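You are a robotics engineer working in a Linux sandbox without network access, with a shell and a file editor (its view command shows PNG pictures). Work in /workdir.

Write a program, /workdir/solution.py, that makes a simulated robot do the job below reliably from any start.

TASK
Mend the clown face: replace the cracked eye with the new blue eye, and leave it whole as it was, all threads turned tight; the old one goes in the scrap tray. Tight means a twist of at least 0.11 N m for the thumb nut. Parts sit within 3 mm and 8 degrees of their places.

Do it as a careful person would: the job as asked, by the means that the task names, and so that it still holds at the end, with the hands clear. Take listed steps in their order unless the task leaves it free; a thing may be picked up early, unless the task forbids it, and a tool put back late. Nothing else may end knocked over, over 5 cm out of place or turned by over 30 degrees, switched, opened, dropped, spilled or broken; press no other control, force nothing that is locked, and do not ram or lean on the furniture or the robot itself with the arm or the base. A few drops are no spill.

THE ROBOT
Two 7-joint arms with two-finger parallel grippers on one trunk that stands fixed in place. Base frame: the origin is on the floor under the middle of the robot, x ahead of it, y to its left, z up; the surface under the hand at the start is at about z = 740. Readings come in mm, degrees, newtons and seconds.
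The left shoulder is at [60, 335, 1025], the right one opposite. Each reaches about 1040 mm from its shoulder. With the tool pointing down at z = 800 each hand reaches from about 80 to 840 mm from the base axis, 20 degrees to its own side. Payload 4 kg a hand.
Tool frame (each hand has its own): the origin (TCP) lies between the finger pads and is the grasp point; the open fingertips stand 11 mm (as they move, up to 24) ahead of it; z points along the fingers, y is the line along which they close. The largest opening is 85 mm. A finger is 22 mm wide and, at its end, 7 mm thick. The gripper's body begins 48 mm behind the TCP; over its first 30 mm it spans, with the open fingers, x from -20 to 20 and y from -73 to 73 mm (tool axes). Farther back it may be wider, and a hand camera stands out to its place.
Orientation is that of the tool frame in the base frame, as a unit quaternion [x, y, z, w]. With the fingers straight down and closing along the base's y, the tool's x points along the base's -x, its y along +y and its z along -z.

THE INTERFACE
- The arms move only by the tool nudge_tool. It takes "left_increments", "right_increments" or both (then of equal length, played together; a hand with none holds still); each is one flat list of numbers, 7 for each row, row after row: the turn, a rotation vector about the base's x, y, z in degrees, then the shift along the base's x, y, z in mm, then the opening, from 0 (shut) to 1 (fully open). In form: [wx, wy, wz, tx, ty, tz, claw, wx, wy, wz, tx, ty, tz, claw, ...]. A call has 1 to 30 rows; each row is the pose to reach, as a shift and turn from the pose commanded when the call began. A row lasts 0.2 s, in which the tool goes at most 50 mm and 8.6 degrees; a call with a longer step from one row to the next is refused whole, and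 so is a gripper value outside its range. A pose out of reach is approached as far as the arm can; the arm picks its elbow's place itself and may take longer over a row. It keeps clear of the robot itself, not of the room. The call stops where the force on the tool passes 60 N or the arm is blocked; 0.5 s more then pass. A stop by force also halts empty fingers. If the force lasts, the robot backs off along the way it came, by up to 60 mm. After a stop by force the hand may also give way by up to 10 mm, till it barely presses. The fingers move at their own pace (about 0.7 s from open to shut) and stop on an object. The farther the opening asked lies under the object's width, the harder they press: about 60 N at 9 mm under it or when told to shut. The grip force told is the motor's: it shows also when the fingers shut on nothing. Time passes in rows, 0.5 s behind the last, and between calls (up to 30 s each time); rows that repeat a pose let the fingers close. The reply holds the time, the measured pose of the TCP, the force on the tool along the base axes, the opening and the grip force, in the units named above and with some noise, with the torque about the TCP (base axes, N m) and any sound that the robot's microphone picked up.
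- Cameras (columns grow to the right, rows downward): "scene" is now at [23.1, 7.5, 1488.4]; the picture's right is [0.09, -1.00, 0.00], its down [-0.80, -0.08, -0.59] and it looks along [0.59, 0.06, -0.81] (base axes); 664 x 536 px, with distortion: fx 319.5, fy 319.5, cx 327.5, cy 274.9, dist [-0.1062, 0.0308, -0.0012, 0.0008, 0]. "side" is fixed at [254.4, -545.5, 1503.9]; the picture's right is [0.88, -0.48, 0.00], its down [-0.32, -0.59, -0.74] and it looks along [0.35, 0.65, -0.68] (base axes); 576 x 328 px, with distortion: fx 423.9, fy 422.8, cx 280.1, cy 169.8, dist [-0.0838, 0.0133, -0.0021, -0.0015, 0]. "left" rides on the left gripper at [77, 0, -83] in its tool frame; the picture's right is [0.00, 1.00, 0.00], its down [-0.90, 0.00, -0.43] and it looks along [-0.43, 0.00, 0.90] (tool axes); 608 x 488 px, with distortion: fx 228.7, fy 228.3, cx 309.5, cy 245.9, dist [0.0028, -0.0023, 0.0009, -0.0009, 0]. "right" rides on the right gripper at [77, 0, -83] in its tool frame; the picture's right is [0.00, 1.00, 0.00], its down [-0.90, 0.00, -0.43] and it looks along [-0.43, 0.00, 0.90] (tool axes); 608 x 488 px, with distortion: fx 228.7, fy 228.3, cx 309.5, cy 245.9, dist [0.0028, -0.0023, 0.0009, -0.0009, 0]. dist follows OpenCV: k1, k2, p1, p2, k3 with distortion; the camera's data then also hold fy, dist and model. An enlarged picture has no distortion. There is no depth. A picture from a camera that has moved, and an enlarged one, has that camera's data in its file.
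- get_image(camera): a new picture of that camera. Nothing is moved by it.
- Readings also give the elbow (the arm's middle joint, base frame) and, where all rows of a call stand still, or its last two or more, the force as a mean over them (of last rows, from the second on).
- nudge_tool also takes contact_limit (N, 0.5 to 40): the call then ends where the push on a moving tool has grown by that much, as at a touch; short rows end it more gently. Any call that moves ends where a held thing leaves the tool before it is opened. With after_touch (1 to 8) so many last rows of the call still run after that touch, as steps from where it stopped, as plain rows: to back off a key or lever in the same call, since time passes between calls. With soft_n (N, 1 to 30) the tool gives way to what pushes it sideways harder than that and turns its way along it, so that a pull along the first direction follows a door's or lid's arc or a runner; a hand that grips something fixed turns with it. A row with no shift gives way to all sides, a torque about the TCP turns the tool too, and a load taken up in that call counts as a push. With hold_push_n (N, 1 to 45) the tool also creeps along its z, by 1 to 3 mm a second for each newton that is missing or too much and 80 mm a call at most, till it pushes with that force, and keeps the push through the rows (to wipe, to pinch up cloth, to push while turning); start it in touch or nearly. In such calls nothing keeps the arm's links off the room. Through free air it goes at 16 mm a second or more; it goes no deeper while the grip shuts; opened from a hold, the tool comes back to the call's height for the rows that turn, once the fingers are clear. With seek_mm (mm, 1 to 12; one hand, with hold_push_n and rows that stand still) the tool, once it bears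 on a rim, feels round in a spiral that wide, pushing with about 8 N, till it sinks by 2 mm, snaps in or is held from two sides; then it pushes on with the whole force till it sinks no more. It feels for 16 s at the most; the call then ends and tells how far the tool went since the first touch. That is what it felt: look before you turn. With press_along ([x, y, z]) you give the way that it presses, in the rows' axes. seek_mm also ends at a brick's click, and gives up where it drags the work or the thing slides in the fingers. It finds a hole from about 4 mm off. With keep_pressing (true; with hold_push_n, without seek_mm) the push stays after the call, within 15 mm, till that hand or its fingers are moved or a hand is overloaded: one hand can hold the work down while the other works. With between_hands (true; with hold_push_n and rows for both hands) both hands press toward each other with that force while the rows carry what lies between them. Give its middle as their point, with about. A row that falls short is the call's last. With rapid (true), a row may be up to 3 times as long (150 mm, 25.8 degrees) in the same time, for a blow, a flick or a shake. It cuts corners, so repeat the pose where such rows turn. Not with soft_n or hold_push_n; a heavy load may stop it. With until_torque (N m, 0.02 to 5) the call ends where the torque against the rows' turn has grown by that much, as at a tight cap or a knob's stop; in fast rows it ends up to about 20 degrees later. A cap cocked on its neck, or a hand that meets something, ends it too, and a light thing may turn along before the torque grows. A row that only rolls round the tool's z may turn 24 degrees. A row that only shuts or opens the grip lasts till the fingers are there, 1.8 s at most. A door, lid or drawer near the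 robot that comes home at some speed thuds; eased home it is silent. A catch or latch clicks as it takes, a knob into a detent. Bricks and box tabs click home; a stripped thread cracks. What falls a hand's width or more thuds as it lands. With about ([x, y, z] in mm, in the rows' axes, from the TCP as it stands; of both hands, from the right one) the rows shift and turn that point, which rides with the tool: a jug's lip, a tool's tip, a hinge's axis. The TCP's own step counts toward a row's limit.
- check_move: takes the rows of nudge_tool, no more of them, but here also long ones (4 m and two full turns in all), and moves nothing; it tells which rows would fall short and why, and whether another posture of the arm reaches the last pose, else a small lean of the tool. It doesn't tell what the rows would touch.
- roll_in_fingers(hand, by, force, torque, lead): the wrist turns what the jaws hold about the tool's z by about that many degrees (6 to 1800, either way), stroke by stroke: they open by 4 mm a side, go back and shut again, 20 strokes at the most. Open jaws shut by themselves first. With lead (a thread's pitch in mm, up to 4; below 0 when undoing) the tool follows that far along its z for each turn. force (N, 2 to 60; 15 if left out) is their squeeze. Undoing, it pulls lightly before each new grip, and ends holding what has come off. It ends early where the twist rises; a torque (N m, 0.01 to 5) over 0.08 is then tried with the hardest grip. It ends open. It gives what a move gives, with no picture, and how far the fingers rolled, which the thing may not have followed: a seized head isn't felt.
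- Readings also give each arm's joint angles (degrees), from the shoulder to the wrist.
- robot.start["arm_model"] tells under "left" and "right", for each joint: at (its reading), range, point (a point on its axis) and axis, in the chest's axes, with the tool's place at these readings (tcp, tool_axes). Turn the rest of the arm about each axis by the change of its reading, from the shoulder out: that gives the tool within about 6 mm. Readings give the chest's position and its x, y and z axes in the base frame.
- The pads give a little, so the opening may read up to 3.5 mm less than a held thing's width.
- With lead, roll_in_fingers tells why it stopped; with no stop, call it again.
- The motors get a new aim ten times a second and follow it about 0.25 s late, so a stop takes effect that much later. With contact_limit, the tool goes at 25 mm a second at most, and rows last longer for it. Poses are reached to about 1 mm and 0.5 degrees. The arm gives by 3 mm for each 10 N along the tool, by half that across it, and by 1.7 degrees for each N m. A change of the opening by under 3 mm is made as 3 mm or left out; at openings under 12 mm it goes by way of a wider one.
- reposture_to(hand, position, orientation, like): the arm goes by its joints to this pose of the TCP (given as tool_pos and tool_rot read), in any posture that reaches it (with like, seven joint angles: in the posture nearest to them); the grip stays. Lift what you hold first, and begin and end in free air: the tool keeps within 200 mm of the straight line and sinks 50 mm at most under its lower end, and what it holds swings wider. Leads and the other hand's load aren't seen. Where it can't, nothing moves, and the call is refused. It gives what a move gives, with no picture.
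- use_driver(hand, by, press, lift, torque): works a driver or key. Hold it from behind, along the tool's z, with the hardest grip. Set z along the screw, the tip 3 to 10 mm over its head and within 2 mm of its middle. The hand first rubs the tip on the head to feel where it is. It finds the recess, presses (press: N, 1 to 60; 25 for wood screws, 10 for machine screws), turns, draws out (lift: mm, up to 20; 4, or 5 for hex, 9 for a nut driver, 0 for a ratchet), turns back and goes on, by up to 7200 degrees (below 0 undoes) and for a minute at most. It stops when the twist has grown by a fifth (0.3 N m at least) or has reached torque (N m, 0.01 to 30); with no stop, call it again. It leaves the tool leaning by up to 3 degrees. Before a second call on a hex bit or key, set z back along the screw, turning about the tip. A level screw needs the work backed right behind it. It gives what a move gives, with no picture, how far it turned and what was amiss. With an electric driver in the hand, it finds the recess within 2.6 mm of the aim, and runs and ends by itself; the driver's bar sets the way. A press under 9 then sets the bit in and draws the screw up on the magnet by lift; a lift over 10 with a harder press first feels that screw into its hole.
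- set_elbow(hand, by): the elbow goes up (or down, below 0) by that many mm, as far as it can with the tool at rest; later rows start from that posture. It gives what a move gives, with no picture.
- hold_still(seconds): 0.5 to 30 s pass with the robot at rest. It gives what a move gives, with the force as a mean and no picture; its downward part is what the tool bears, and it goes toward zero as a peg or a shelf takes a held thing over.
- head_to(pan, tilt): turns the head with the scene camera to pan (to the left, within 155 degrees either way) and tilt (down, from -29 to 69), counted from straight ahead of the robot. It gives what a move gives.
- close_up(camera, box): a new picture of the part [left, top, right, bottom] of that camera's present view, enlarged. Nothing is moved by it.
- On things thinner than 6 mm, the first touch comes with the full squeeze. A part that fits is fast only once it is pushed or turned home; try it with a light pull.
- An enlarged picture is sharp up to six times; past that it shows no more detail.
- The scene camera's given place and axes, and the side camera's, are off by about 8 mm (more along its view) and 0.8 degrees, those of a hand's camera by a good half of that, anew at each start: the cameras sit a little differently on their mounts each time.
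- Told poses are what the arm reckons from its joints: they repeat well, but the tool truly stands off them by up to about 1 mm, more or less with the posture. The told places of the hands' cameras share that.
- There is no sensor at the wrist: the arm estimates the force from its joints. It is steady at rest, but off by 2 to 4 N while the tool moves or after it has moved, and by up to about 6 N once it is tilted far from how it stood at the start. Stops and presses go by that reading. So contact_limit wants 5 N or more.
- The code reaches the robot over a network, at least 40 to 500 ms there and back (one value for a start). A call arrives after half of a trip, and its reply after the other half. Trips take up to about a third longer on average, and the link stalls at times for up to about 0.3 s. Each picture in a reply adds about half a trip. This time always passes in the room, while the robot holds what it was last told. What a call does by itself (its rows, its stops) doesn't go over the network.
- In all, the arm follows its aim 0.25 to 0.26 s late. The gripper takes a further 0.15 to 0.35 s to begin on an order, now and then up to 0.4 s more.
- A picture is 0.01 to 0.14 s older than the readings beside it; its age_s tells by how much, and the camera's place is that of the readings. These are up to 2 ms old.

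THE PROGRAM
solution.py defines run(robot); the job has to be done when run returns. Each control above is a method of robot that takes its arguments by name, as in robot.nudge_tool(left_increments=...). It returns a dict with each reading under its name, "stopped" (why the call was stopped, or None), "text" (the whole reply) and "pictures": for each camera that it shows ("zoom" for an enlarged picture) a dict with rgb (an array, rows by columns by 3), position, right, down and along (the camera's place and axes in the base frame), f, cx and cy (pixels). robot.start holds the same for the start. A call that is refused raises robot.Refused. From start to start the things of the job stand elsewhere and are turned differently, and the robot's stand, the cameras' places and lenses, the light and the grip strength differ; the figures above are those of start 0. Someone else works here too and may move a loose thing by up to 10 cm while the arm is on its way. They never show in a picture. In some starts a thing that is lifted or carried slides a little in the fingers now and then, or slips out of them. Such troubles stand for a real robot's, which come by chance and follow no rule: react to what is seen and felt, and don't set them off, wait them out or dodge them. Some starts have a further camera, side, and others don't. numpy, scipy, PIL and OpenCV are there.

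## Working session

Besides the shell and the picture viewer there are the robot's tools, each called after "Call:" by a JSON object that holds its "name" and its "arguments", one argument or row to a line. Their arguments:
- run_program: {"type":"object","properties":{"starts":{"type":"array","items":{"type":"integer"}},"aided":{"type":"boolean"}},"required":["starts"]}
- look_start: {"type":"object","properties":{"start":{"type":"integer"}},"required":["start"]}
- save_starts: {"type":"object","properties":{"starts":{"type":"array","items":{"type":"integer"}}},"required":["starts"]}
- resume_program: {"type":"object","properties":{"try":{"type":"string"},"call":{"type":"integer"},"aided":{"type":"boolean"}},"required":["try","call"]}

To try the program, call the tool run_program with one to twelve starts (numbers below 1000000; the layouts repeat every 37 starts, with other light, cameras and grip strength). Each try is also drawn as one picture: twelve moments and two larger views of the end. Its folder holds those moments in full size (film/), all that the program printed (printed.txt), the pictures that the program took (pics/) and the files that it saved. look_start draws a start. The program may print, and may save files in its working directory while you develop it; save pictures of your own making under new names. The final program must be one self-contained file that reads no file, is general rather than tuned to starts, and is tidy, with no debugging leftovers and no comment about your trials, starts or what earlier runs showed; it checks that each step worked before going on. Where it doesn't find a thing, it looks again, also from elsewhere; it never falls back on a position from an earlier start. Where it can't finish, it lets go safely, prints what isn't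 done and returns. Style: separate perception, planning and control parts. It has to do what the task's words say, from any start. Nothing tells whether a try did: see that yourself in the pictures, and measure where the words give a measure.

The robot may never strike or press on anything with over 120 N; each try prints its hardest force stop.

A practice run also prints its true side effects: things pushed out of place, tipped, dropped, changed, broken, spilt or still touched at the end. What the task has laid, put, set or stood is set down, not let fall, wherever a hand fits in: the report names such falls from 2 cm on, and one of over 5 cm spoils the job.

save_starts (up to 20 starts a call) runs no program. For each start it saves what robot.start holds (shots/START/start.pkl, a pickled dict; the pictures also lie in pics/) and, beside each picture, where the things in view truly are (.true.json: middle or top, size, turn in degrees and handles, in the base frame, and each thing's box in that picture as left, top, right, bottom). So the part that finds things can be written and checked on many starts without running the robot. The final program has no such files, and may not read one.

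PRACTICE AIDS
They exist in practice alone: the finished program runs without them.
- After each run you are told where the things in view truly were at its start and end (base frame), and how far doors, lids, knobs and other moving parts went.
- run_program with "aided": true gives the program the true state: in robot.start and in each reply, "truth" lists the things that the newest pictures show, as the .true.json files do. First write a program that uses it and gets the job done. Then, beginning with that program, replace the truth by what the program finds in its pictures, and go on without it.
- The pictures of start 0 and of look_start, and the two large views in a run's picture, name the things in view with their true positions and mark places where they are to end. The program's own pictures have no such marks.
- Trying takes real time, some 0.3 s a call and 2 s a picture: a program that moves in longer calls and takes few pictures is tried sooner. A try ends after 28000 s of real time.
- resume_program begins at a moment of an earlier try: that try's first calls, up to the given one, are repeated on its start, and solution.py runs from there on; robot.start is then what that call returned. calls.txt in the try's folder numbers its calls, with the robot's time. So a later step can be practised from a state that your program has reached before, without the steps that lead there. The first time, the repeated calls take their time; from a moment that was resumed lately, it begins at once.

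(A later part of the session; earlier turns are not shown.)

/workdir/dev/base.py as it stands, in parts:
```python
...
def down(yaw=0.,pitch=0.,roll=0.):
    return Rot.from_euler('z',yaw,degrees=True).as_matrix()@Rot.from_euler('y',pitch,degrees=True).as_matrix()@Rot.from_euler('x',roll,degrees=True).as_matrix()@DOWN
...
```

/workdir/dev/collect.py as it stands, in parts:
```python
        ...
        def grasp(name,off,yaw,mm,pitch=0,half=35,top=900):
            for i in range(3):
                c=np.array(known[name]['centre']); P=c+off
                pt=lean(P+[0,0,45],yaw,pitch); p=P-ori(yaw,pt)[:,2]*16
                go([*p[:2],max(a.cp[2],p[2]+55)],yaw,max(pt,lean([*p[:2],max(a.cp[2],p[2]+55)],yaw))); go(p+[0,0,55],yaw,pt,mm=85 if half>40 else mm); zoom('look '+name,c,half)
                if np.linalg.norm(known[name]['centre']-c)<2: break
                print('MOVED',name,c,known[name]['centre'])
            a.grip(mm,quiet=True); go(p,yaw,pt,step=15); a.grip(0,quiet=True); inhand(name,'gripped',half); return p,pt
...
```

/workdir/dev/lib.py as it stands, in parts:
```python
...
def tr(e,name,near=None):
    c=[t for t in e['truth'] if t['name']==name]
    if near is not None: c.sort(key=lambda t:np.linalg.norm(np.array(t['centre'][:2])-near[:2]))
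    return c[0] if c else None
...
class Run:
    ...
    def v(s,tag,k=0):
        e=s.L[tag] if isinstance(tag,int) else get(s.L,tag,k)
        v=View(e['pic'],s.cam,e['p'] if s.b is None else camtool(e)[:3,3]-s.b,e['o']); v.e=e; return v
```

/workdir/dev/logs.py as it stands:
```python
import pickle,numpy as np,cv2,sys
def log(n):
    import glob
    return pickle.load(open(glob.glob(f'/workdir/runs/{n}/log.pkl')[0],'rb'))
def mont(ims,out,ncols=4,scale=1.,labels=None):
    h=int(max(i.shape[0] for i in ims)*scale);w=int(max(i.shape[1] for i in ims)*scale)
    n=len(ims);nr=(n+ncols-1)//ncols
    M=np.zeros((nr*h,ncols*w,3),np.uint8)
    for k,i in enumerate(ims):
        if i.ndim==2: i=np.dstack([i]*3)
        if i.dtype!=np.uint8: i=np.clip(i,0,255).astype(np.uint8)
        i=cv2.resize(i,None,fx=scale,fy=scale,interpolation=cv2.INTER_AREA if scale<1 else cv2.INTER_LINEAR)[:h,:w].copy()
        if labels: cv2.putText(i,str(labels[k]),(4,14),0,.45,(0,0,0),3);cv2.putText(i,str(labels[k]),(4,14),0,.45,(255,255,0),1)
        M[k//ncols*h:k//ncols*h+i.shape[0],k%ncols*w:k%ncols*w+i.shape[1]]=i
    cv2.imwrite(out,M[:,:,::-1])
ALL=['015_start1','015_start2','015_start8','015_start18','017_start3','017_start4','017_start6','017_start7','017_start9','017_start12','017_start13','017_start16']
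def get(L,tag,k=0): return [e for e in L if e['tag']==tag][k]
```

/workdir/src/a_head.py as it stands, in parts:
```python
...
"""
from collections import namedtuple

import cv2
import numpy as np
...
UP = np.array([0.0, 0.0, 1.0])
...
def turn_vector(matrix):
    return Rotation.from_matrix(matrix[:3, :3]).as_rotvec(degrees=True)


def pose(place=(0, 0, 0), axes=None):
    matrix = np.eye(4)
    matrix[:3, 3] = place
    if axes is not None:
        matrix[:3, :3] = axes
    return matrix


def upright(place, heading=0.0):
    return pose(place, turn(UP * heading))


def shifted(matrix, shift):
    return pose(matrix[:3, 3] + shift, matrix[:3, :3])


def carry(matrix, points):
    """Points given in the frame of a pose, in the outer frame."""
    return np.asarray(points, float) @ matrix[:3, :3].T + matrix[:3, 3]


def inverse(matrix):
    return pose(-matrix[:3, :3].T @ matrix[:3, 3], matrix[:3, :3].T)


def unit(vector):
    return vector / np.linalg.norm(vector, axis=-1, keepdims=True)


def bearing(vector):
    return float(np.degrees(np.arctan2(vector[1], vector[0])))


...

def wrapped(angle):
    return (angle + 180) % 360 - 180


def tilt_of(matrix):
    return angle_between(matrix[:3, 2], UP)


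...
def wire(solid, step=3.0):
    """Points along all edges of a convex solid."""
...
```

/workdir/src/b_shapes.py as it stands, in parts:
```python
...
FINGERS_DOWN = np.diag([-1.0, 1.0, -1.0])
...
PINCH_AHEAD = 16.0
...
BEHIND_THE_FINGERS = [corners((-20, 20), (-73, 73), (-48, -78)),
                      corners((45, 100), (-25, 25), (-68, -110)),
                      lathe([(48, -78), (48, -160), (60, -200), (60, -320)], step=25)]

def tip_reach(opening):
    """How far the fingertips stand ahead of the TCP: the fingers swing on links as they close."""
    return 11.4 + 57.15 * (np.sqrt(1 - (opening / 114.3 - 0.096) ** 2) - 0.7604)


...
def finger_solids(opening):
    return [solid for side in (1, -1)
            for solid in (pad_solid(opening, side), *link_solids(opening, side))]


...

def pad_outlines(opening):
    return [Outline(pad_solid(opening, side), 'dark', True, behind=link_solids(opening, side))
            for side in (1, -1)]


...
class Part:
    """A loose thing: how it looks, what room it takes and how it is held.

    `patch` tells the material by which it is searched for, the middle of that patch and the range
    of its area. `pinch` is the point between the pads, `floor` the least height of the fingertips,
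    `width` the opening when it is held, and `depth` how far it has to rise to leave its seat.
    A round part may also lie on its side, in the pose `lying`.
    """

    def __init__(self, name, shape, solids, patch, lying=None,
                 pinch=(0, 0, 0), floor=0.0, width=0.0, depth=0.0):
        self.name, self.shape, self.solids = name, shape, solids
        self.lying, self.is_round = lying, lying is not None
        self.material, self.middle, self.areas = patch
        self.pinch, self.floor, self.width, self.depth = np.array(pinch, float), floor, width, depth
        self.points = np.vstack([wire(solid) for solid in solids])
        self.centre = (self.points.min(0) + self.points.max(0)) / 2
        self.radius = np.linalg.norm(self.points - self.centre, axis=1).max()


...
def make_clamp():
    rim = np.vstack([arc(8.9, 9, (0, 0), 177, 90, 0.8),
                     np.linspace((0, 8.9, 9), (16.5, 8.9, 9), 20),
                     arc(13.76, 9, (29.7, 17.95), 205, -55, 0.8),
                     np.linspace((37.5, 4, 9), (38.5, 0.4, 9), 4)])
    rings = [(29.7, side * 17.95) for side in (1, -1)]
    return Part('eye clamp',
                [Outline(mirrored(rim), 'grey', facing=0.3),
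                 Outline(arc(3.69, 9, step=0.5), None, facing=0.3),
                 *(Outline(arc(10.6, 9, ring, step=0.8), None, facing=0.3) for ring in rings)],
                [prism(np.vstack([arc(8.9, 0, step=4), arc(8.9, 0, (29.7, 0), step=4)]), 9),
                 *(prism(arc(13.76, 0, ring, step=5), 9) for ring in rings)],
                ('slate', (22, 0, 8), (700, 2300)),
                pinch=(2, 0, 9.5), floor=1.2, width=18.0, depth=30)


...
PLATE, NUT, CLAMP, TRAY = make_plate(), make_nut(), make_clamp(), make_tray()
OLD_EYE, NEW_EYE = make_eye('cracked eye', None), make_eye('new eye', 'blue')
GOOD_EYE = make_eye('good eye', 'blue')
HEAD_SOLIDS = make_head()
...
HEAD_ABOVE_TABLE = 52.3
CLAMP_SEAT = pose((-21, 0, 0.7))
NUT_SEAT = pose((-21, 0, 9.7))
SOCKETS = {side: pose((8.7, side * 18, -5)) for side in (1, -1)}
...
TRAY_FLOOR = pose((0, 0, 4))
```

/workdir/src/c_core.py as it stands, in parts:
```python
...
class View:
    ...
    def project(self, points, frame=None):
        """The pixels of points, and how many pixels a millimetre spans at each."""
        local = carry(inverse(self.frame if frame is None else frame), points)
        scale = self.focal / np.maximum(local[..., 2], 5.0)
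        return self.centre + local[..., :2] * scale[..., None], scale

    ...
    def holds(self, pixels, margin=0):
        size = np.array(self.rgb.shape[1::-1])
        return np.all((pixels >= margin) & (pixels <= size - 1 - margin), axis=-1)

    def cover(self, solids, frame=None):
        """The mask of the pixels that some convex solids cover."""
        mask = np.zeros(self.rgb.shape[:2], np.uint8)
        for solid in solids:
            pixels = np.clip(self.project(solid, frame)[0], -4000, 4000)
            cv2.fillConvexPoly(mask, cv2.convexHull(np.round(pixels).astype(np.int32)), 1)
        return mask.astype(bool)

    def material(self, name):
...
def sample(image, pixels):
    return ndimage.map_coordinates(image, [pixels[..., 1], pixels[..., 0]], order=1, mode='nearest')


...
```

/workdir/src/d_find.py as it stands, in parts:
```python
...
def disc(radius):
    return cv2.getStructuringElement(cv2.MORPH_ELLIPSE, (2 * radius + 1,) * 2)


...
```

```bash
cd /workdir && python3 - <<'E'
p='/workdir/src/b_shapes.py'
s=open(p).read()
s=s.replace('''    `width` the opening when it is held, and `depth` how far it has to rise to leave its seat.
    A round part may also lie on its side, in the pose `lying`.
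    """

    def __init__(self, name, shape, solids, patch, lying=None,
                 pinch=(0, 0, 0), floor=0.0, width=0.0, depth=0.0):
''','''    `width` the opening when it is held, `spins` the ways round it can be held, and `depth` how far
    it has to rise to leave its seat. A round part may also lie on its side, in the pose `lying`.
    """

    def __init__(self, name, shape, solids, patch, lying=None,
                 pinch=(0, 0, 0), floor=0.0, width=0.0, spins=range(0, 360, 10), depth=0.0):
''')
s=s.replace('''        self.pinch, self.floor, self.width, self.depth = np.array(pinch, float), floor, width, depth
''','''        self.pinch, self.floor, self.width = np.array(pinch, float), floor, width
        self.spins, self.depth = spins, depth
''')
s=s.replace("floor=1.2, width=18.0, depth=30)","floor=1.2, width=18.0, spins=(0, 180), depth=30)")
s=s.replace('''

def tip_reach(opening):''','''

def tool_pose(place, yaw=0.0, lean=0.0, roll=0.0):
    """The tool pointing down, leant toward its camera, rolled toward a finger, and then yawed."""
    axes = Rotation.from_euler('ZXY', (yaw, roll, -lean), degrees=True).as_matrix()
    return pose(place, axes @ FINGERS_DOWN)


def backed(tool, distance):
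    return tool @ pose((0, 0, -distance))


def tip_reach(opening):''')
s=s.replace('''def pad_outlines(opening):''','''@lru_cache(None)
def hand_points(opening):
    return np.vstack([*(wire(solid) for solid in finger_solids(opening)),
                      *(wire(solid, 8.0) for solid in BEHIND_THE_FINGERS)])


def pad_outlines(opening):''')
open(p,'w').write(s)
p='/workdir/src/a_head.py'
s=open(p).read()
s=s.replace("from collections import namedtuple\n","from collections import namedtuple\nfrom functools import lru_cache\n")
s=s.replace('''def carry(matrix, points):''','''def raised(matrix, height):
    """A pose, lifted if need be so that it is no lower than a height."""
    return shifted(matrix, UP * max(0.0, height - matrix[2, 3]))


def carry(matrix, points):''')
s=s.replace('''def wrapped(angle):''','''def difference(first, second):
    """How far two poses are apart, and by what angle."""
    return (np.linalg.norm((first - second)[:3, 3]),
            np.linalg.norm(turn_vector(first @ inverse(second))))


def wrapped(angle):''')
open(p,'w').write(s)
E
cat > src/e_plan.py <<'E'
# ======================================================================================
# Planning: the workplace, the arm's reach, grasps and routes
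# ======================================================================================

CHART_SIZE = 900
HOVER = 50.0
FINGER_PLAY = 9.0
CARRY_HEIGHT = 58.0


class Bench:
    """What is known of the workplace: the table, the head, and where each part lies.

    The charts have a cell for each square millimetre of the table round the head.
    """

    def __init__(self, head):
        self.head = head
        self.table = head[2, 3] - HEAD_ABOVE_TABLE
        self.places = {PLATE: head}
        self.corner = head[:2, 3] - CHART_SIZE / 2
        self.free = np.ones((CHART_SIZE, CHART_SIZE), bool)
        self.clutter = np.zeros((CHART_SIZE, CHART_SIZE), np.float32)

    def part_solids(self, without=None):
        return [carry(place, solid) for part, place in self.places.items()
                if part is not without for solid in part.solids]

    def solids(self, without=None):
        return [carry(self.head, solid) for solid in HEAD_SOLIDS] + self.part_solids(without)

    def cells(self, points):
        cells = np.clip(np.round(points[..., :2] - self.corner), 0, CHART_SIZE - 1).astype(int)
        return cells[..., 0], cells[..., 1]

    def chart(self, views):
        """Marks the table as free where it shows wood or a known thing, and the rest as clutter.

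        Clutter is taken to rise steeply from its edge, as a leaning leaflet does.
        """
        grid = np.dstack([*np.indices(self.free.shape), np.zeros(self.free.shape)])
        grid += [*self.corner, self.table]
        free, seen = np.zeros_like(self.free), np.zeros_like(self.free)
        for view in views:
            known = cv2.dilate(view.cover(self.solids()).view(np.uint8), disc(5)) > 0
            plain = ((view.material('wood') > 0.5) | known) & ~view.cover(view.blinds)
            pixels = view.project(grid)[0]
            free |= view.holds(pixels) & (sample(plain.view(np.uint8), pixels) > 0)
            seen |= view.holds(pixels)
        free = cv2.morphologyEx(free.view(np.uint8), cv2.MORPH_OPEN, disc(3))
        regions = ndimage.label(cv2.morphologyEx(free, cv2.MORPH_CLOSE, disc(3)))[0]
        self.free = regions == 1 + np.argmax(np.bincount(regions.ravel(), minlength=2)[1:])
        depth = ndimage.distance_transform_edt(~self.free)
        self.clutter = (np.minimum(2 * depth, 270) * seen).astype(np.float32)


class Relief:
    """A height map of all that the hand has to keep clear of."""

    def __init__(self, bench, without=None):
        self.bench = bench
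        heights = bench.clutter + np.float32(bench.table)
        for solid in bench.solids(without):
            layer = np.zeros_like(heights)
            hull = cv2.convexHull(np.column_stack(bench.cells(solid)[::-1]).astype(np.int32))
            np.maximum(heights, cv2.fillConvexPoly(layer, hull, solid[:, 2].max()), out=heights)
        self.heights = {margin: cv2.dilate(heights, disc(margin)) for margin in (1, 3, 5, 10)}

    def gap(self, points, margin):
        """How high some points stand over whatever is within a margin of them."""
        return np.min(points[:, 2] - self.heights[margin][self.bench.cells(points)])

    def crowding(self, tool, part):
        """What it costs to come down to a pose with the fingers open round a part."""
        hand = hand_points(part.width + FINGER_PLAY)
        for margin, cost in ((5, 0.0), (3, 0.3), (1, 0.9)):
            if all(self.gap(carry(backed(tool, back), hand), margin) > 0 for back in (0, 20, HOVER)):
                return cost
        return np.inf

    def open_spots(self, radius, count=4):
        """Spots on the table near the head with room for a thing, and what each costs."""
        bench = self.bench
        room = ndimage.distance_transform_edt(bench.free & (self.heights[1] < bench.table + 8))
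        spots = np.dstack(np.indices(room.shape))[::10, ::10].reshape(-1, 2) + bench.corner
        spare = room[bench.cells(spots)] - radius
        away = np.linalg.norm(spots - bench.head[:2, 3], axis=1)
        costs = np.where((spare > 12) & (away < 280), away / 200 - np.minimum(spare, 45) / 20, np.inf)
        while count and np.isfinite(costs.min()):
            best, count = np.argmin(costs), count - 1
            yield spots[best], costs[best]
            costs[np.linalg.norm(spots - spots[best], axis=1) < 60] = np.inf


class Span:
    """Which poses of the tool an arm can take, and how it gets from one to another."""

    LENGTH = 726.0
    WRIST_TO_TCP = 309.5
    YAWS = (-42.0, 270.0)

    def __init__(self, reading, side):
        self.sign = 1 if side == 'left' else -1
        chest = pose(reading['chest position'], np.transpose(reading['chest axes']))
        self.shoulder = carry(chest, (60, 335 * self.sign, 0))

    def angles(self, tools):
        """Yaw, lean and roll. The yaw counts the way round that the wrist's range allows."""
        yaw = np.degrees(np.arctan2(-tools[..., 0, 1], tools[..., 1, 1]))
        return (self.sign * ((self.sign * yaw + 66) % 360 - 66),
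                np.degrees(np.arctan2(-tools[..., 2, 0], -tools[..., 2, 2])),
                np.degrees(np.arcsin(np.clip(tools[..., 2, 1], -1, 1))))

    def effort(self, tools, headroom=0.0):
        """How awkward poses are; infinite unless the arm can take them and also rise from them."""
        yaw, lean, roll = self.angles(tools)
        pointing, offset = tools[..., :3, 2], tools[..., :3, 3] - self.shoulder
        wrist = offset - self.WRIST_TO_TCP * pointing + UP * np.asarray(headroom)[..., None]
        outward = np.sum(unit(offset[..., :2]) * pointing[..., :2], axis=-1)
        possible = ((np.linalg.norm(wrist, axis=-1) < self.LENGTH) & (outward > -0.42)
                    & (self.YAWS[0] < self.sign * yaw) & (self.sign * yaw < self.YAWS[1])
                    & (np.abs(lean) < 72) & (np.abs(roll) < 30))
        return np.where(possible, np.abs(yaw) / 90 + np.abs(lean) / 20 + np.abs(roll) / 8, np.inf)

    def between(self, first, last, step=30.0):
        """Poses from one to another in steps that fit into a row."""
        begin, end = (np.array([*tool[:3, 3], *self.angles(tool)]) for tool in (first, last))
        count = max(1, np.linalg.norm(end[:3] - begin[:3]) / step,
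                    np.linalg.norm(end[3:] - begin[3:]) / 7)
        return [tool_pose(row[:3], *row[3:])
                for row in np.linspace(begin, end, 1 + int(np.ceil(count)))[1:]]


def plan_route(relief, span, start, goal, points):
    """Way points for the hand and its load: straight if that is clear, else up, over and down."""
    def is_clear(tool):
        placed = carry(tool, points)
        return relief.gap(placed, 10) > 7 and placed[:, 2].min() > relief.bench.table + CARRY_HEIGHT

    if np.linalg.norm((goal - start)[:2, 3]) < 4 and difference(start, goal)[1] < 5:
        return [goal]
    for level in np.arange(min(start[2, 3], goal[2, 3]), relief.bench.table + 380, 5.0):
        first, last = raised(start, level), raised(goal, level)
        if all(map(is_clear, [first, *span.between(first, last, 10.0)])):
            return [first, last, goal]
    return None


def plan_viewpoint(relief, span, points, target, distance, yaw=0.0, lean=0.0):
    """The pose nearest to the one asked for in which the fingers point at a target from free air."""
    options = [(abs(spin) / 90 + tip / 20 + more / 50,
                backed(tool_pose(target, yaw + spin, lean + tip), distance + more))
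               for spin in (0, -20, 20, -40, 40) for tip in range(0, 46, 3)
               for more in (0, 25, 50, 90)]
    for _, tool in sorted(options, key=lambda option: option[0]):
        if (np.isfinite(span.effort(tool, max(0, relief.bench.table + 130 - tool[2, 3])))
                and relief.gap(carry(tool, points), 10) > 10):
            return tool
    return None


@lru_cache(None)
def grasps_of(part):
    """Poses of the tool on a part, in the part's frame, and what each costs."""
    fingers, grasps, costs = np.vstack(finger_solids(part.width)), [], []
    for lean in (0, *np.outer((2, 4, 6, 9, 12, 16, *range(20, 101, 5)), (1, -1)).ravel()):
        for back in (0, 3.5):
            tool = backed(tool_pose((0, 0, 0), 0, lean), PINCH_AHEAD + back)
            lift = max(0.0, part.floor - part.pinch[2] - carry(tool, fingers)[:, 2].min())
            if lift < 5:
                grasps += [upright(part.pinch + UP * lift, spin) @ tool for spin in part.spins]
                costs += [back / 4] * len(part.spins)
    return np.array(grasps), np.array(costs)


def work_effort(bench, span, tools):
    return span.effort(tools, np.maximum(HOVER, bench.table + 135 - tools[..., 2, 3]))


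Plan = namedtuple('Plan', 'cost grasp goal')


def plan_put(relief, span, part, grasps, costs, goals):
    """Pairs of a grasp and a goal for a part that the hand can serve, the easiest first."""
    if not len(goals) or not len(grasps):
        return []
    places, prices = (np.array(column) for column in zip(*goals))
    totals = costs[:, None] + prices + work_effort(relief.bench, span, places @ grasps[:, None])
    plans = []
    for index in np.argsort(totals, axis=None)[:6000]:
        way, goal = divmod(index, len(places))
        if len(plans) == 150 or np.isinf(totals[way, goal]):
            break
        cost = totals[way, goal] + relief.crowding(places[goal] @ grasps[way], part)
        if np.isfinite(cost):
            plans.append(Plan(cost, grasps[way], places[goal]))
    return sorted(plans, key=lambda plan: plan.cost)


def plan_carry(relief, span, part, goals):
    """The same for a part that has still to be picked up from where it lies."""
    grasps, costs = grasps_of(part)
    tools = relief.bench.places[part] @ grasps
    costs = costs + work_effort(relief.bench, span, tools)
    for index in np.flatnonzero(np.isfinite(costs)):
        costs[index] += relief.crowding(tools[index], part)
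    possible = np.isfinite(costs)
    return plan_put(relief, span, part, grasps[possible], costs[possible], goals)


# Destinations. Each offers goals, as poses with a cost, and tells whether a part has arrived.


class Seat:
    """A part's own place in the head."""

    def __init__(self, place):
        self.place = place

    def goals(self, relief, part):
        spins = range(0, 360, 10) if part.is_round else [0]
        return [(self.place @ upright((0, 0, 0), spin), 0.0) for spin in spins]

    def depth(self, part):
        return part.depth

    def has(self, bench, part):
        place = bench.places[part]
        distance, angle = difference(place, self.place)
        return distance < 2.2 and (tilt_of(place) if part.is_round else angle) < 5


class Parking:
    """Any open spot on the table; a part is stood upright there if the hand can do so."""

    def goals(self, relief, part):
        bench, goals = relief.bench, []
        for spot, cost in relief.open_spots(part.radius):
            for heading in range(0, 360, 10):
                place = upright((*spot, bench.table), bearing(bench.head[:, 0]) + heading)
                askew = 0 if part.is_round else abs(wrapped(heading)) / 60
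                goals.append((place @ pose(-part.centre * [1, 1, 0]), cost + askew))
                if part.is_round and heading % 30 == 0:
                    goals.append((place @ part.lying, cost + 10 + abs(heading - 180) / 30))
        return goals

    def depth(self, part):
        return 0.0

    def has(self, bench, part):
        return carry(bench.places[part], part.points)[:, 2].min() < bench.table + 25


class Scrap:
    """The floor of the scrap tray."""

    def goals(self, relief, part):
        floor = relief.bench.places[TRAY] @ TRAY_FLOOR
        return [(floor @ pose(-carry(attitude, part.centre) * [1, 1, 0]) @ attitude, 0.0)
                for rest in (np.eye(4), part.lying)
                for attitude in (upright((0, 0, 0), spin) @ rest for spin in range(0, 360, 10))]

    def depth(self, part):
        return 20.0

    def has(self, bench, part):
        middle = carry(inverse(bench.places[TRAY]) @ bench.places[part], part.centre)
        return bool(np.all(np.abs(middle) < (34, 26, 26)))


E
cat > /tmp/a.py <<'E'
exec(open('/workdir/dev/lib.py').read())
import time
ims=[]
for n in ALL:
    r=Run(n); b=Bench(r.head); v=r.v('survey'); t=time.time()
    T=tr(v.e,'scrap tray'); 
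    if T: b.places[TRAY]=upright((*T['centre'][:2],r.table),T['yaw'])
    E=[x for x in v.e['truth'] if x['name']=='blue eye' and x['centre'][2]<780][0]; b.places[NEW_EYE]=upright((*E['centre'][:2],r.table))
    b.chart([v]); t1=time.time()-t
    side='left' if r.head[1,3]>0 else 'right'; sp=Span({'chest position':[0,0,1024.8],'chest axes':np.eye(3)},side)
    def show(part,dest):
        t=time.time(); rel=Relief(b,part); pl=plan_carry(rel,sp,part,dest.goals(rel,part))
        if not pl: print('   ',part.name,'NONE'); return
        p=pl[0]; print('   %-12s cost %.2f'%(part.name,p.cost),np.round(sp.angles(b.places[part]@p.grasp)),np.round(sp.angles(p.goal@p.grasp)),p.goal[:3,3].round(),p.grasp[:3,3],'%.1fs'%(time.time()-t))
        b.places[part]=p.goal
    print(n,r.head[:3,3],side,round(t1,1))
    show(PLATE,Parking())
    b.places.update({NUT:r.head@shifted(NUT_SEAT,UP*7),CLAMP:r.head@CLAMP_SEAT,OLD_EYE:r.head@SOCKETS[-1],GOOD_EYE:r.head@SOCKETS[1]}); home=dict(b.places)
    show(NUT,Parking()); show(CLAMP,Parking())
    if T: show(OLD_EYE,Scrap())
    else: del b.places[OLD_EYE]
    rel=Relief(b); ims.append(cv2.applyColorMap(np.clip((rel.heights[1]-r.table)**.5*16,0,255).astype(np.uint8),cv2.COLORMAP_TURBO)[::-1,::-1,::-1]*(.6+.4*b.free[::-1,::-1,None]))
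    show(NEW_EYE,Seat(home[OLD_EYE]))
    if n==ALL[0]: show(CLAMP,Seat(home[CLAMP])); show(NUT,Seat(home[NUT])); show(PLATE,Seat(r.head))
mont(ims,'m0.png',4,.45)
E
python3 /tmp/a.py
```

```text
015_start1 [654.72  84.64 792.77] left 0.2
   face plate   cost -1.38 [ 0. -0.  0.] [ 0. -0.  0.] [584. -75. 740.] [-7.9  0.  59. ] 0.7s
   thumb nut    cost -1.60 [ 0. -0.  0.] [ 0. -0.  0.] [525.  85. 740.] [ 0.    0.   26.37] 0.7s
   eye clamp    cost -0.98 [ 0. -0.  0.] [ 0. -0.  0.] [507. 195. 740.] [ 2.    0.   26.19] 0.2s
   cracked eye  cost 0.78 [-40.  -0.   0.] [ 3. -0.  0.] [656. 232. 744.] [ 0.   0.  39.7] 0.7s
   new eye      cost 1.87 [0. 9. 0.] [60.  9.  0.] [663.  67. 788.] [-2.5  0.  39.5] 0.4s
   eye clamp    cost 0.30 [ 0. -0.  0.] [ 0. -0.  0.] [634.  85. 793.] [ 2.    0.   26.19] 0.1s
   thumb nut    cost 0.00 [ 0. -0.  0.] [ 0. -0.  0.] [634.  85. 809.] [ 0.    0.   26.37] 0.7s
   face plate   cost 0.00 [ 0. -0.  0.] [ 0. -0.  0.] [655.  85. 793.] [-7.9  0.  59. ] 0.5s
015_start2 [654.74 -64.97 791.8 ] right 0.2
   face plate   cost -0.92 [-0. -0.  0.] [-0. -0.  0.] [554.  75. 740.] [-7.9  0.  59. ] 0.6s
   thumb nut    cost -1.60 [-0. -0.  0.] [-0. -0.  0.] [525. -65. 740.] [ 0.    0.   26.37] 0.7s
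   eye clamp    cost -1.13 [-0. -0.  0.] [-0. -0.  0.] [ 537. -195.  740.] [ 2.    0.   26.19] 0.1s
   cracked eye  cost 0.61 [-50.  -0.   0.] [ 5. -0.  0.] [ 682. -218.  744.] [ 0.   0.  39.7] 0.6s
   new eye      cost 2.09 [20. 12.  0.] [-60.  12.   0.] [663. -83. 787.] [-3.13 -1.14 39.35] 0.3s
015_start8 [655.19 -14.76 792.64] right 0.1
   face plate   cost -1.45 [-0. -0.  0.] [-0. -0.  0.] [ 655. -175.  740.] [-7.9  0.  59. ] 0.6s
   thumb nut    cost -1.60 [-0. -0.  0.] [-0. -0.  0.] [525. -15. 740.] [ 0.    0.   26.37] 0.7s
   eye clamp    cost -1.10 [-0. -0.  0.] [-0. -0.  0.] [518. 105. 740.] [ 2.    0.   26.19] 0.1s
   cracked eye  cost 1.88 [-60.  12.   0.] [-1. 12.  0.] [666. 123. 744.] [-1.66  2.88 39.35] 0.6s
   new eye      cost 1.87 [-0. 12.  0.] [-60.  12.   0.] [664. -33. 788.] [-3.33  0.   39.35] 0.3s
015_start18 [705.4   85.42 792.17] left 0.1
   face plate   cost -1.18 [ 0. -0.  0.] [ 0. -0.  0.] [ 605. -105.  740.] [-7.9  0.  59. ] 0.5s
   thumb nut    cost -1.65 [ 0. -0.  0.] [ 0. -0.  0.] [705. 205. 740.] [ 0.    0.   26.37] 0.6s
   eye clamp    cost -1.13 [ 0. -0.  0.] [ 0. -0.  0.] [588. 215. 740.] [ 2.    0.   26.19] 0.1s
   cracked eye  cost 0.74 [-40.  -0.   0.] [-0. -0.  0.] [527.  29. 744.] [ 0.   0.  39.7] 0.5s
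   new eye      cost 1.57 [0. 6. 0.] [60.  6.  0.] [714.  67. 787.] [-1.67  0.   39.61] 0.4s
017_start3 [654.18 -14.56 792.25] right 0.1
   face plate   cost -1.45 [-0. -0.  0.] [-0. -0.  0.] [ 654. -175.  740.] [-7.9  0.  59. ] 0.6s
   thumb nut    cost -1.52 [-0. -0.  0.] [-0. -0.  0.] [594.  95. 740.] [ 0.    0.   26.37] 0.7s
   eye clamp    cost -0.74 [-0. -0.  0.] [-0. -0.  0.] [ 517. -225.  740.] [ 2.    0.   26.19] 0.1s
   cracked eye  cost 0.59 [-50.  -0.   0.] [ 3. -0.  0.] [504. -57. 744.] [ 0.   0.  39.7] 0.6s
   new eye      cost 0.56 [-0. -0.  0.] [-50.  -0.   0.] [663. -33. 787.] [ 0.   0.  39.7] 0.8s
017_start4 [605.83  35.69 792.91] left 0.1
   face plate   cost -0.32 [ 0. -0.  0.] [ 0. -0.  0.] [475. 146. 741.] [-7.9  0.  59. ] 0.7s
   thumb nut    cost -1.64 [ 0. -0.  0.] [ 0. -0.  0.] [626. -84. 741.] [ 0.    0.   26.37] 0.7s
   eye clamp    cost -0.93 [ 0. -0.  0.] [ 0. -0.  0.] [628. 166. 741.] [ 2.    0.   26.19] 0.1s
   cracked eye  cost 0.78 [-40.  -0.   0.] [ 3. -0.  0.] [ 528. -114.  745.] [ 0.   0.  39.7] 0.7s
   new eye      cost 0.74 [ 0. -0.  0.] [-40.  -0.   0.] [615.  18. 788.] [ 0.   0.  39.7] 0.9s
017_start6 [655.14  35.24 791.94] left 0.1
   face plate   cost -1.40 [ 0. -0.  0.] [ 0. -0.  0.] [ 595. -125.  740.] [-7.9  0.  59. ] 0.6s
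   thumb nut    cost -1.59 [ 0. -0.  0.] [ 0. -0.  0.] [645. 145. 740.] [ 0.    0.   26.37] 0.7s
   eye clamp    cost -0.37 [ 0. -0.  0.] [ 0. -0.  0.] [508. -35. 740.] [ 2.    0.   26.19] 0.1s
   cracked eye  cost 0.76 [-40.  -0.   0.] [-1. -0.  0.] [540.  98. 744.] [ 0.   0.  39.7] 0.6s
   new eye      cost 0.74 [ 0. -0.  0.] [-40.  -0.   0.] [664.  17. 787.] [ 0.   0.  39.7] 0.8s
017_start7 [655.19  35.03 792.93] left 0.1
   face plate   cost -1.35 [ 0. -0.  0.] [ 0. -0.  0.] [ 555. -115.  741.] [-7.9  0.  59. ] 0.6s
   thumb nut    cost -1.65 [ 0. -0.  0.] [ 0. -0.  0.] [655. 155. 741.] [ 0.    0.   26.37] 0.7s
   eye clamp    cost -0.77 [ 0. -0.  0.] [ 0. -0.  0.] [558. 185. 741.] [ 2.    0.   26.19] 0.1s
   cracked eye  cost 2.42 [60. 12.  0.] [-23.  12.   0.] [713. -84. 745.] [-1.66 -2.88 39.35] 0.6s
   new eye      cost 0.74 [ 0. -0.  0.] [-40.  -0.   0.] [664.  17. 788.] [ 0.   0.  39.7] 0.8s
017_start9 [605.53 -14.94 792.64] right 0.1
   face plate   cost -0.92 [-0. -0.  0.] [-0. -0.  0.] [505. 125. 740.] [-7.9  0.  59. ] 0.6s
   thumb nut    cost -1.60 [-0. -0.  0.] [-0. -0.  0.] [475. -15. 740.] [ 0.    0.   26.37] 0.7s
   eye clamp    cost -0.63 [-0. -0.  0.] [-0. -0.  0.] [ 478. -255.  740.] [ 2.    0.   26.19] 0.1s
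   cracked eye  cost 0.60 [-50.  -0.   0.] [ 4. -0.  0.] [ 582. -158.  744.] [ 0.   0.  39.7] 0.7s
   new eye      cost 1.46 [-0.  9.  0.] [-50.   9.   0.] [614. -33. 788.] [-2.5  0.  39.5] 0.4s
017_start12 [654.66  84.79 792.3 ] left 0.1
   face plate   cost -0.98 [ 0. -0.  0.] [ 0. -0.  0.] [544. 225. 740.] [-7.9  0.  59. ] 0.6s
   thumb nut    cost -1.65 [ 0. -0.  0.] [ 0. -0.  0.] [655. 205. 740.] [ 0.    0.   26.37] 0.7s
   eye clamp    cost -0.68 [ 0. -0.  0.] [ 0. -0.  0.] [507.  -5. 740.] [ 2.    0.   26.19] 0.1s
   cracked eye  cost 0.79 [-40.  -0.   0.] [-4. -0.  0.] [621. -55. 744.] [ 0.   0.  39.7] 0.6s
   new eye      cost 1.14 [0. 4. 0.] [-40.   4.   0.] [663.  67. 787.] [-1.12  0.   39.66] 0.5s
017_start13 [ 655.31 -115.58  792.02] right 0.1
   face plate   cost -1.45 [-0. -0.  0.] [-0. -0.  0.] [ 655. -276.  740.] [-7.9  0.  59. ] 0.7s
   thumb nut    cost -1.58 [-0. -0.  0.] [-0. -0.  0.] [595.   4. 740.] [ 0.    0.   26.37] 0.7s
   eye clamp    cost -0.85 [-0. -0.  0.] [-0. -0.  0.] [ 518. -226.  740.] [ 2.    0.   26.19] 0.1s
   cracked eye  cost 0.56 [-50.  -0.   0.] [-0. -0.  0.] [467. -76. 744.] [ 0.   0.  39.7] 0.7s
   new eye      cost 0.56 [-0. -0.  0.] [-50.  -0.   0.] [ 664. -134.  787.] [ 0.   0.  39.7] 0.7s
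017_start16 [604.93 -64.97 792.4 ] right 0.1
   face plate   cost -1.40 [-0. -0.  0.] [-0. -0.  0.] [ 545. -225.  740.] [-7.9  0.  59. ] 0.7s
   thumb nut    cost -1.65 [-0. -0.  0.] [-0. -0.  0.] [605.  55. 740.] [ 0.    0.   26.37] 0.8s
   eye clamp    cost -1.13 [-0. -0.  0.] [-0. -0.  0.] [488.  65. 740.] [ 2.    0.   26.19] 0.1s
   cracked eye  cost 0.61 [-50.  -0.   0.] [ 5. -0.  0.] [448. -94. 744.] [ 0.   0.  39.7] 0.7s
   new eye      cost 0.56 [-0. -0.  0.] [-50.  -0.   0.] [614. -83. 787.] [ 0.   0.  39.7] 0.8s/tmp/a.py:22: RuntimeWarning: invalid value encountered in sqrt
  rel=Relief(b); ims.append(cv2.applyColorMap(np.clip((rel.heights[1]-r.table)**.5*16,0,255).astype(np.uint8),cv2.COLORMAP_TURBO)[::-1,::-1,::-1]*(.6+.4*b.free[::-1,::-1,None]))
/tmp/a.py:22: RuntimeWarning: invalid value encountered in cast
  rel=Relief(b); ims.append(cv2.applyColorMap(np.clip((rel.heights[1]-r.table)**.5*16,0,255).astype(np.uint8),cv2.COLORMAP_TURBO)[::-1,::-1,::-1]*(.6+.4*b.free[::-1,::-1,None]))
```

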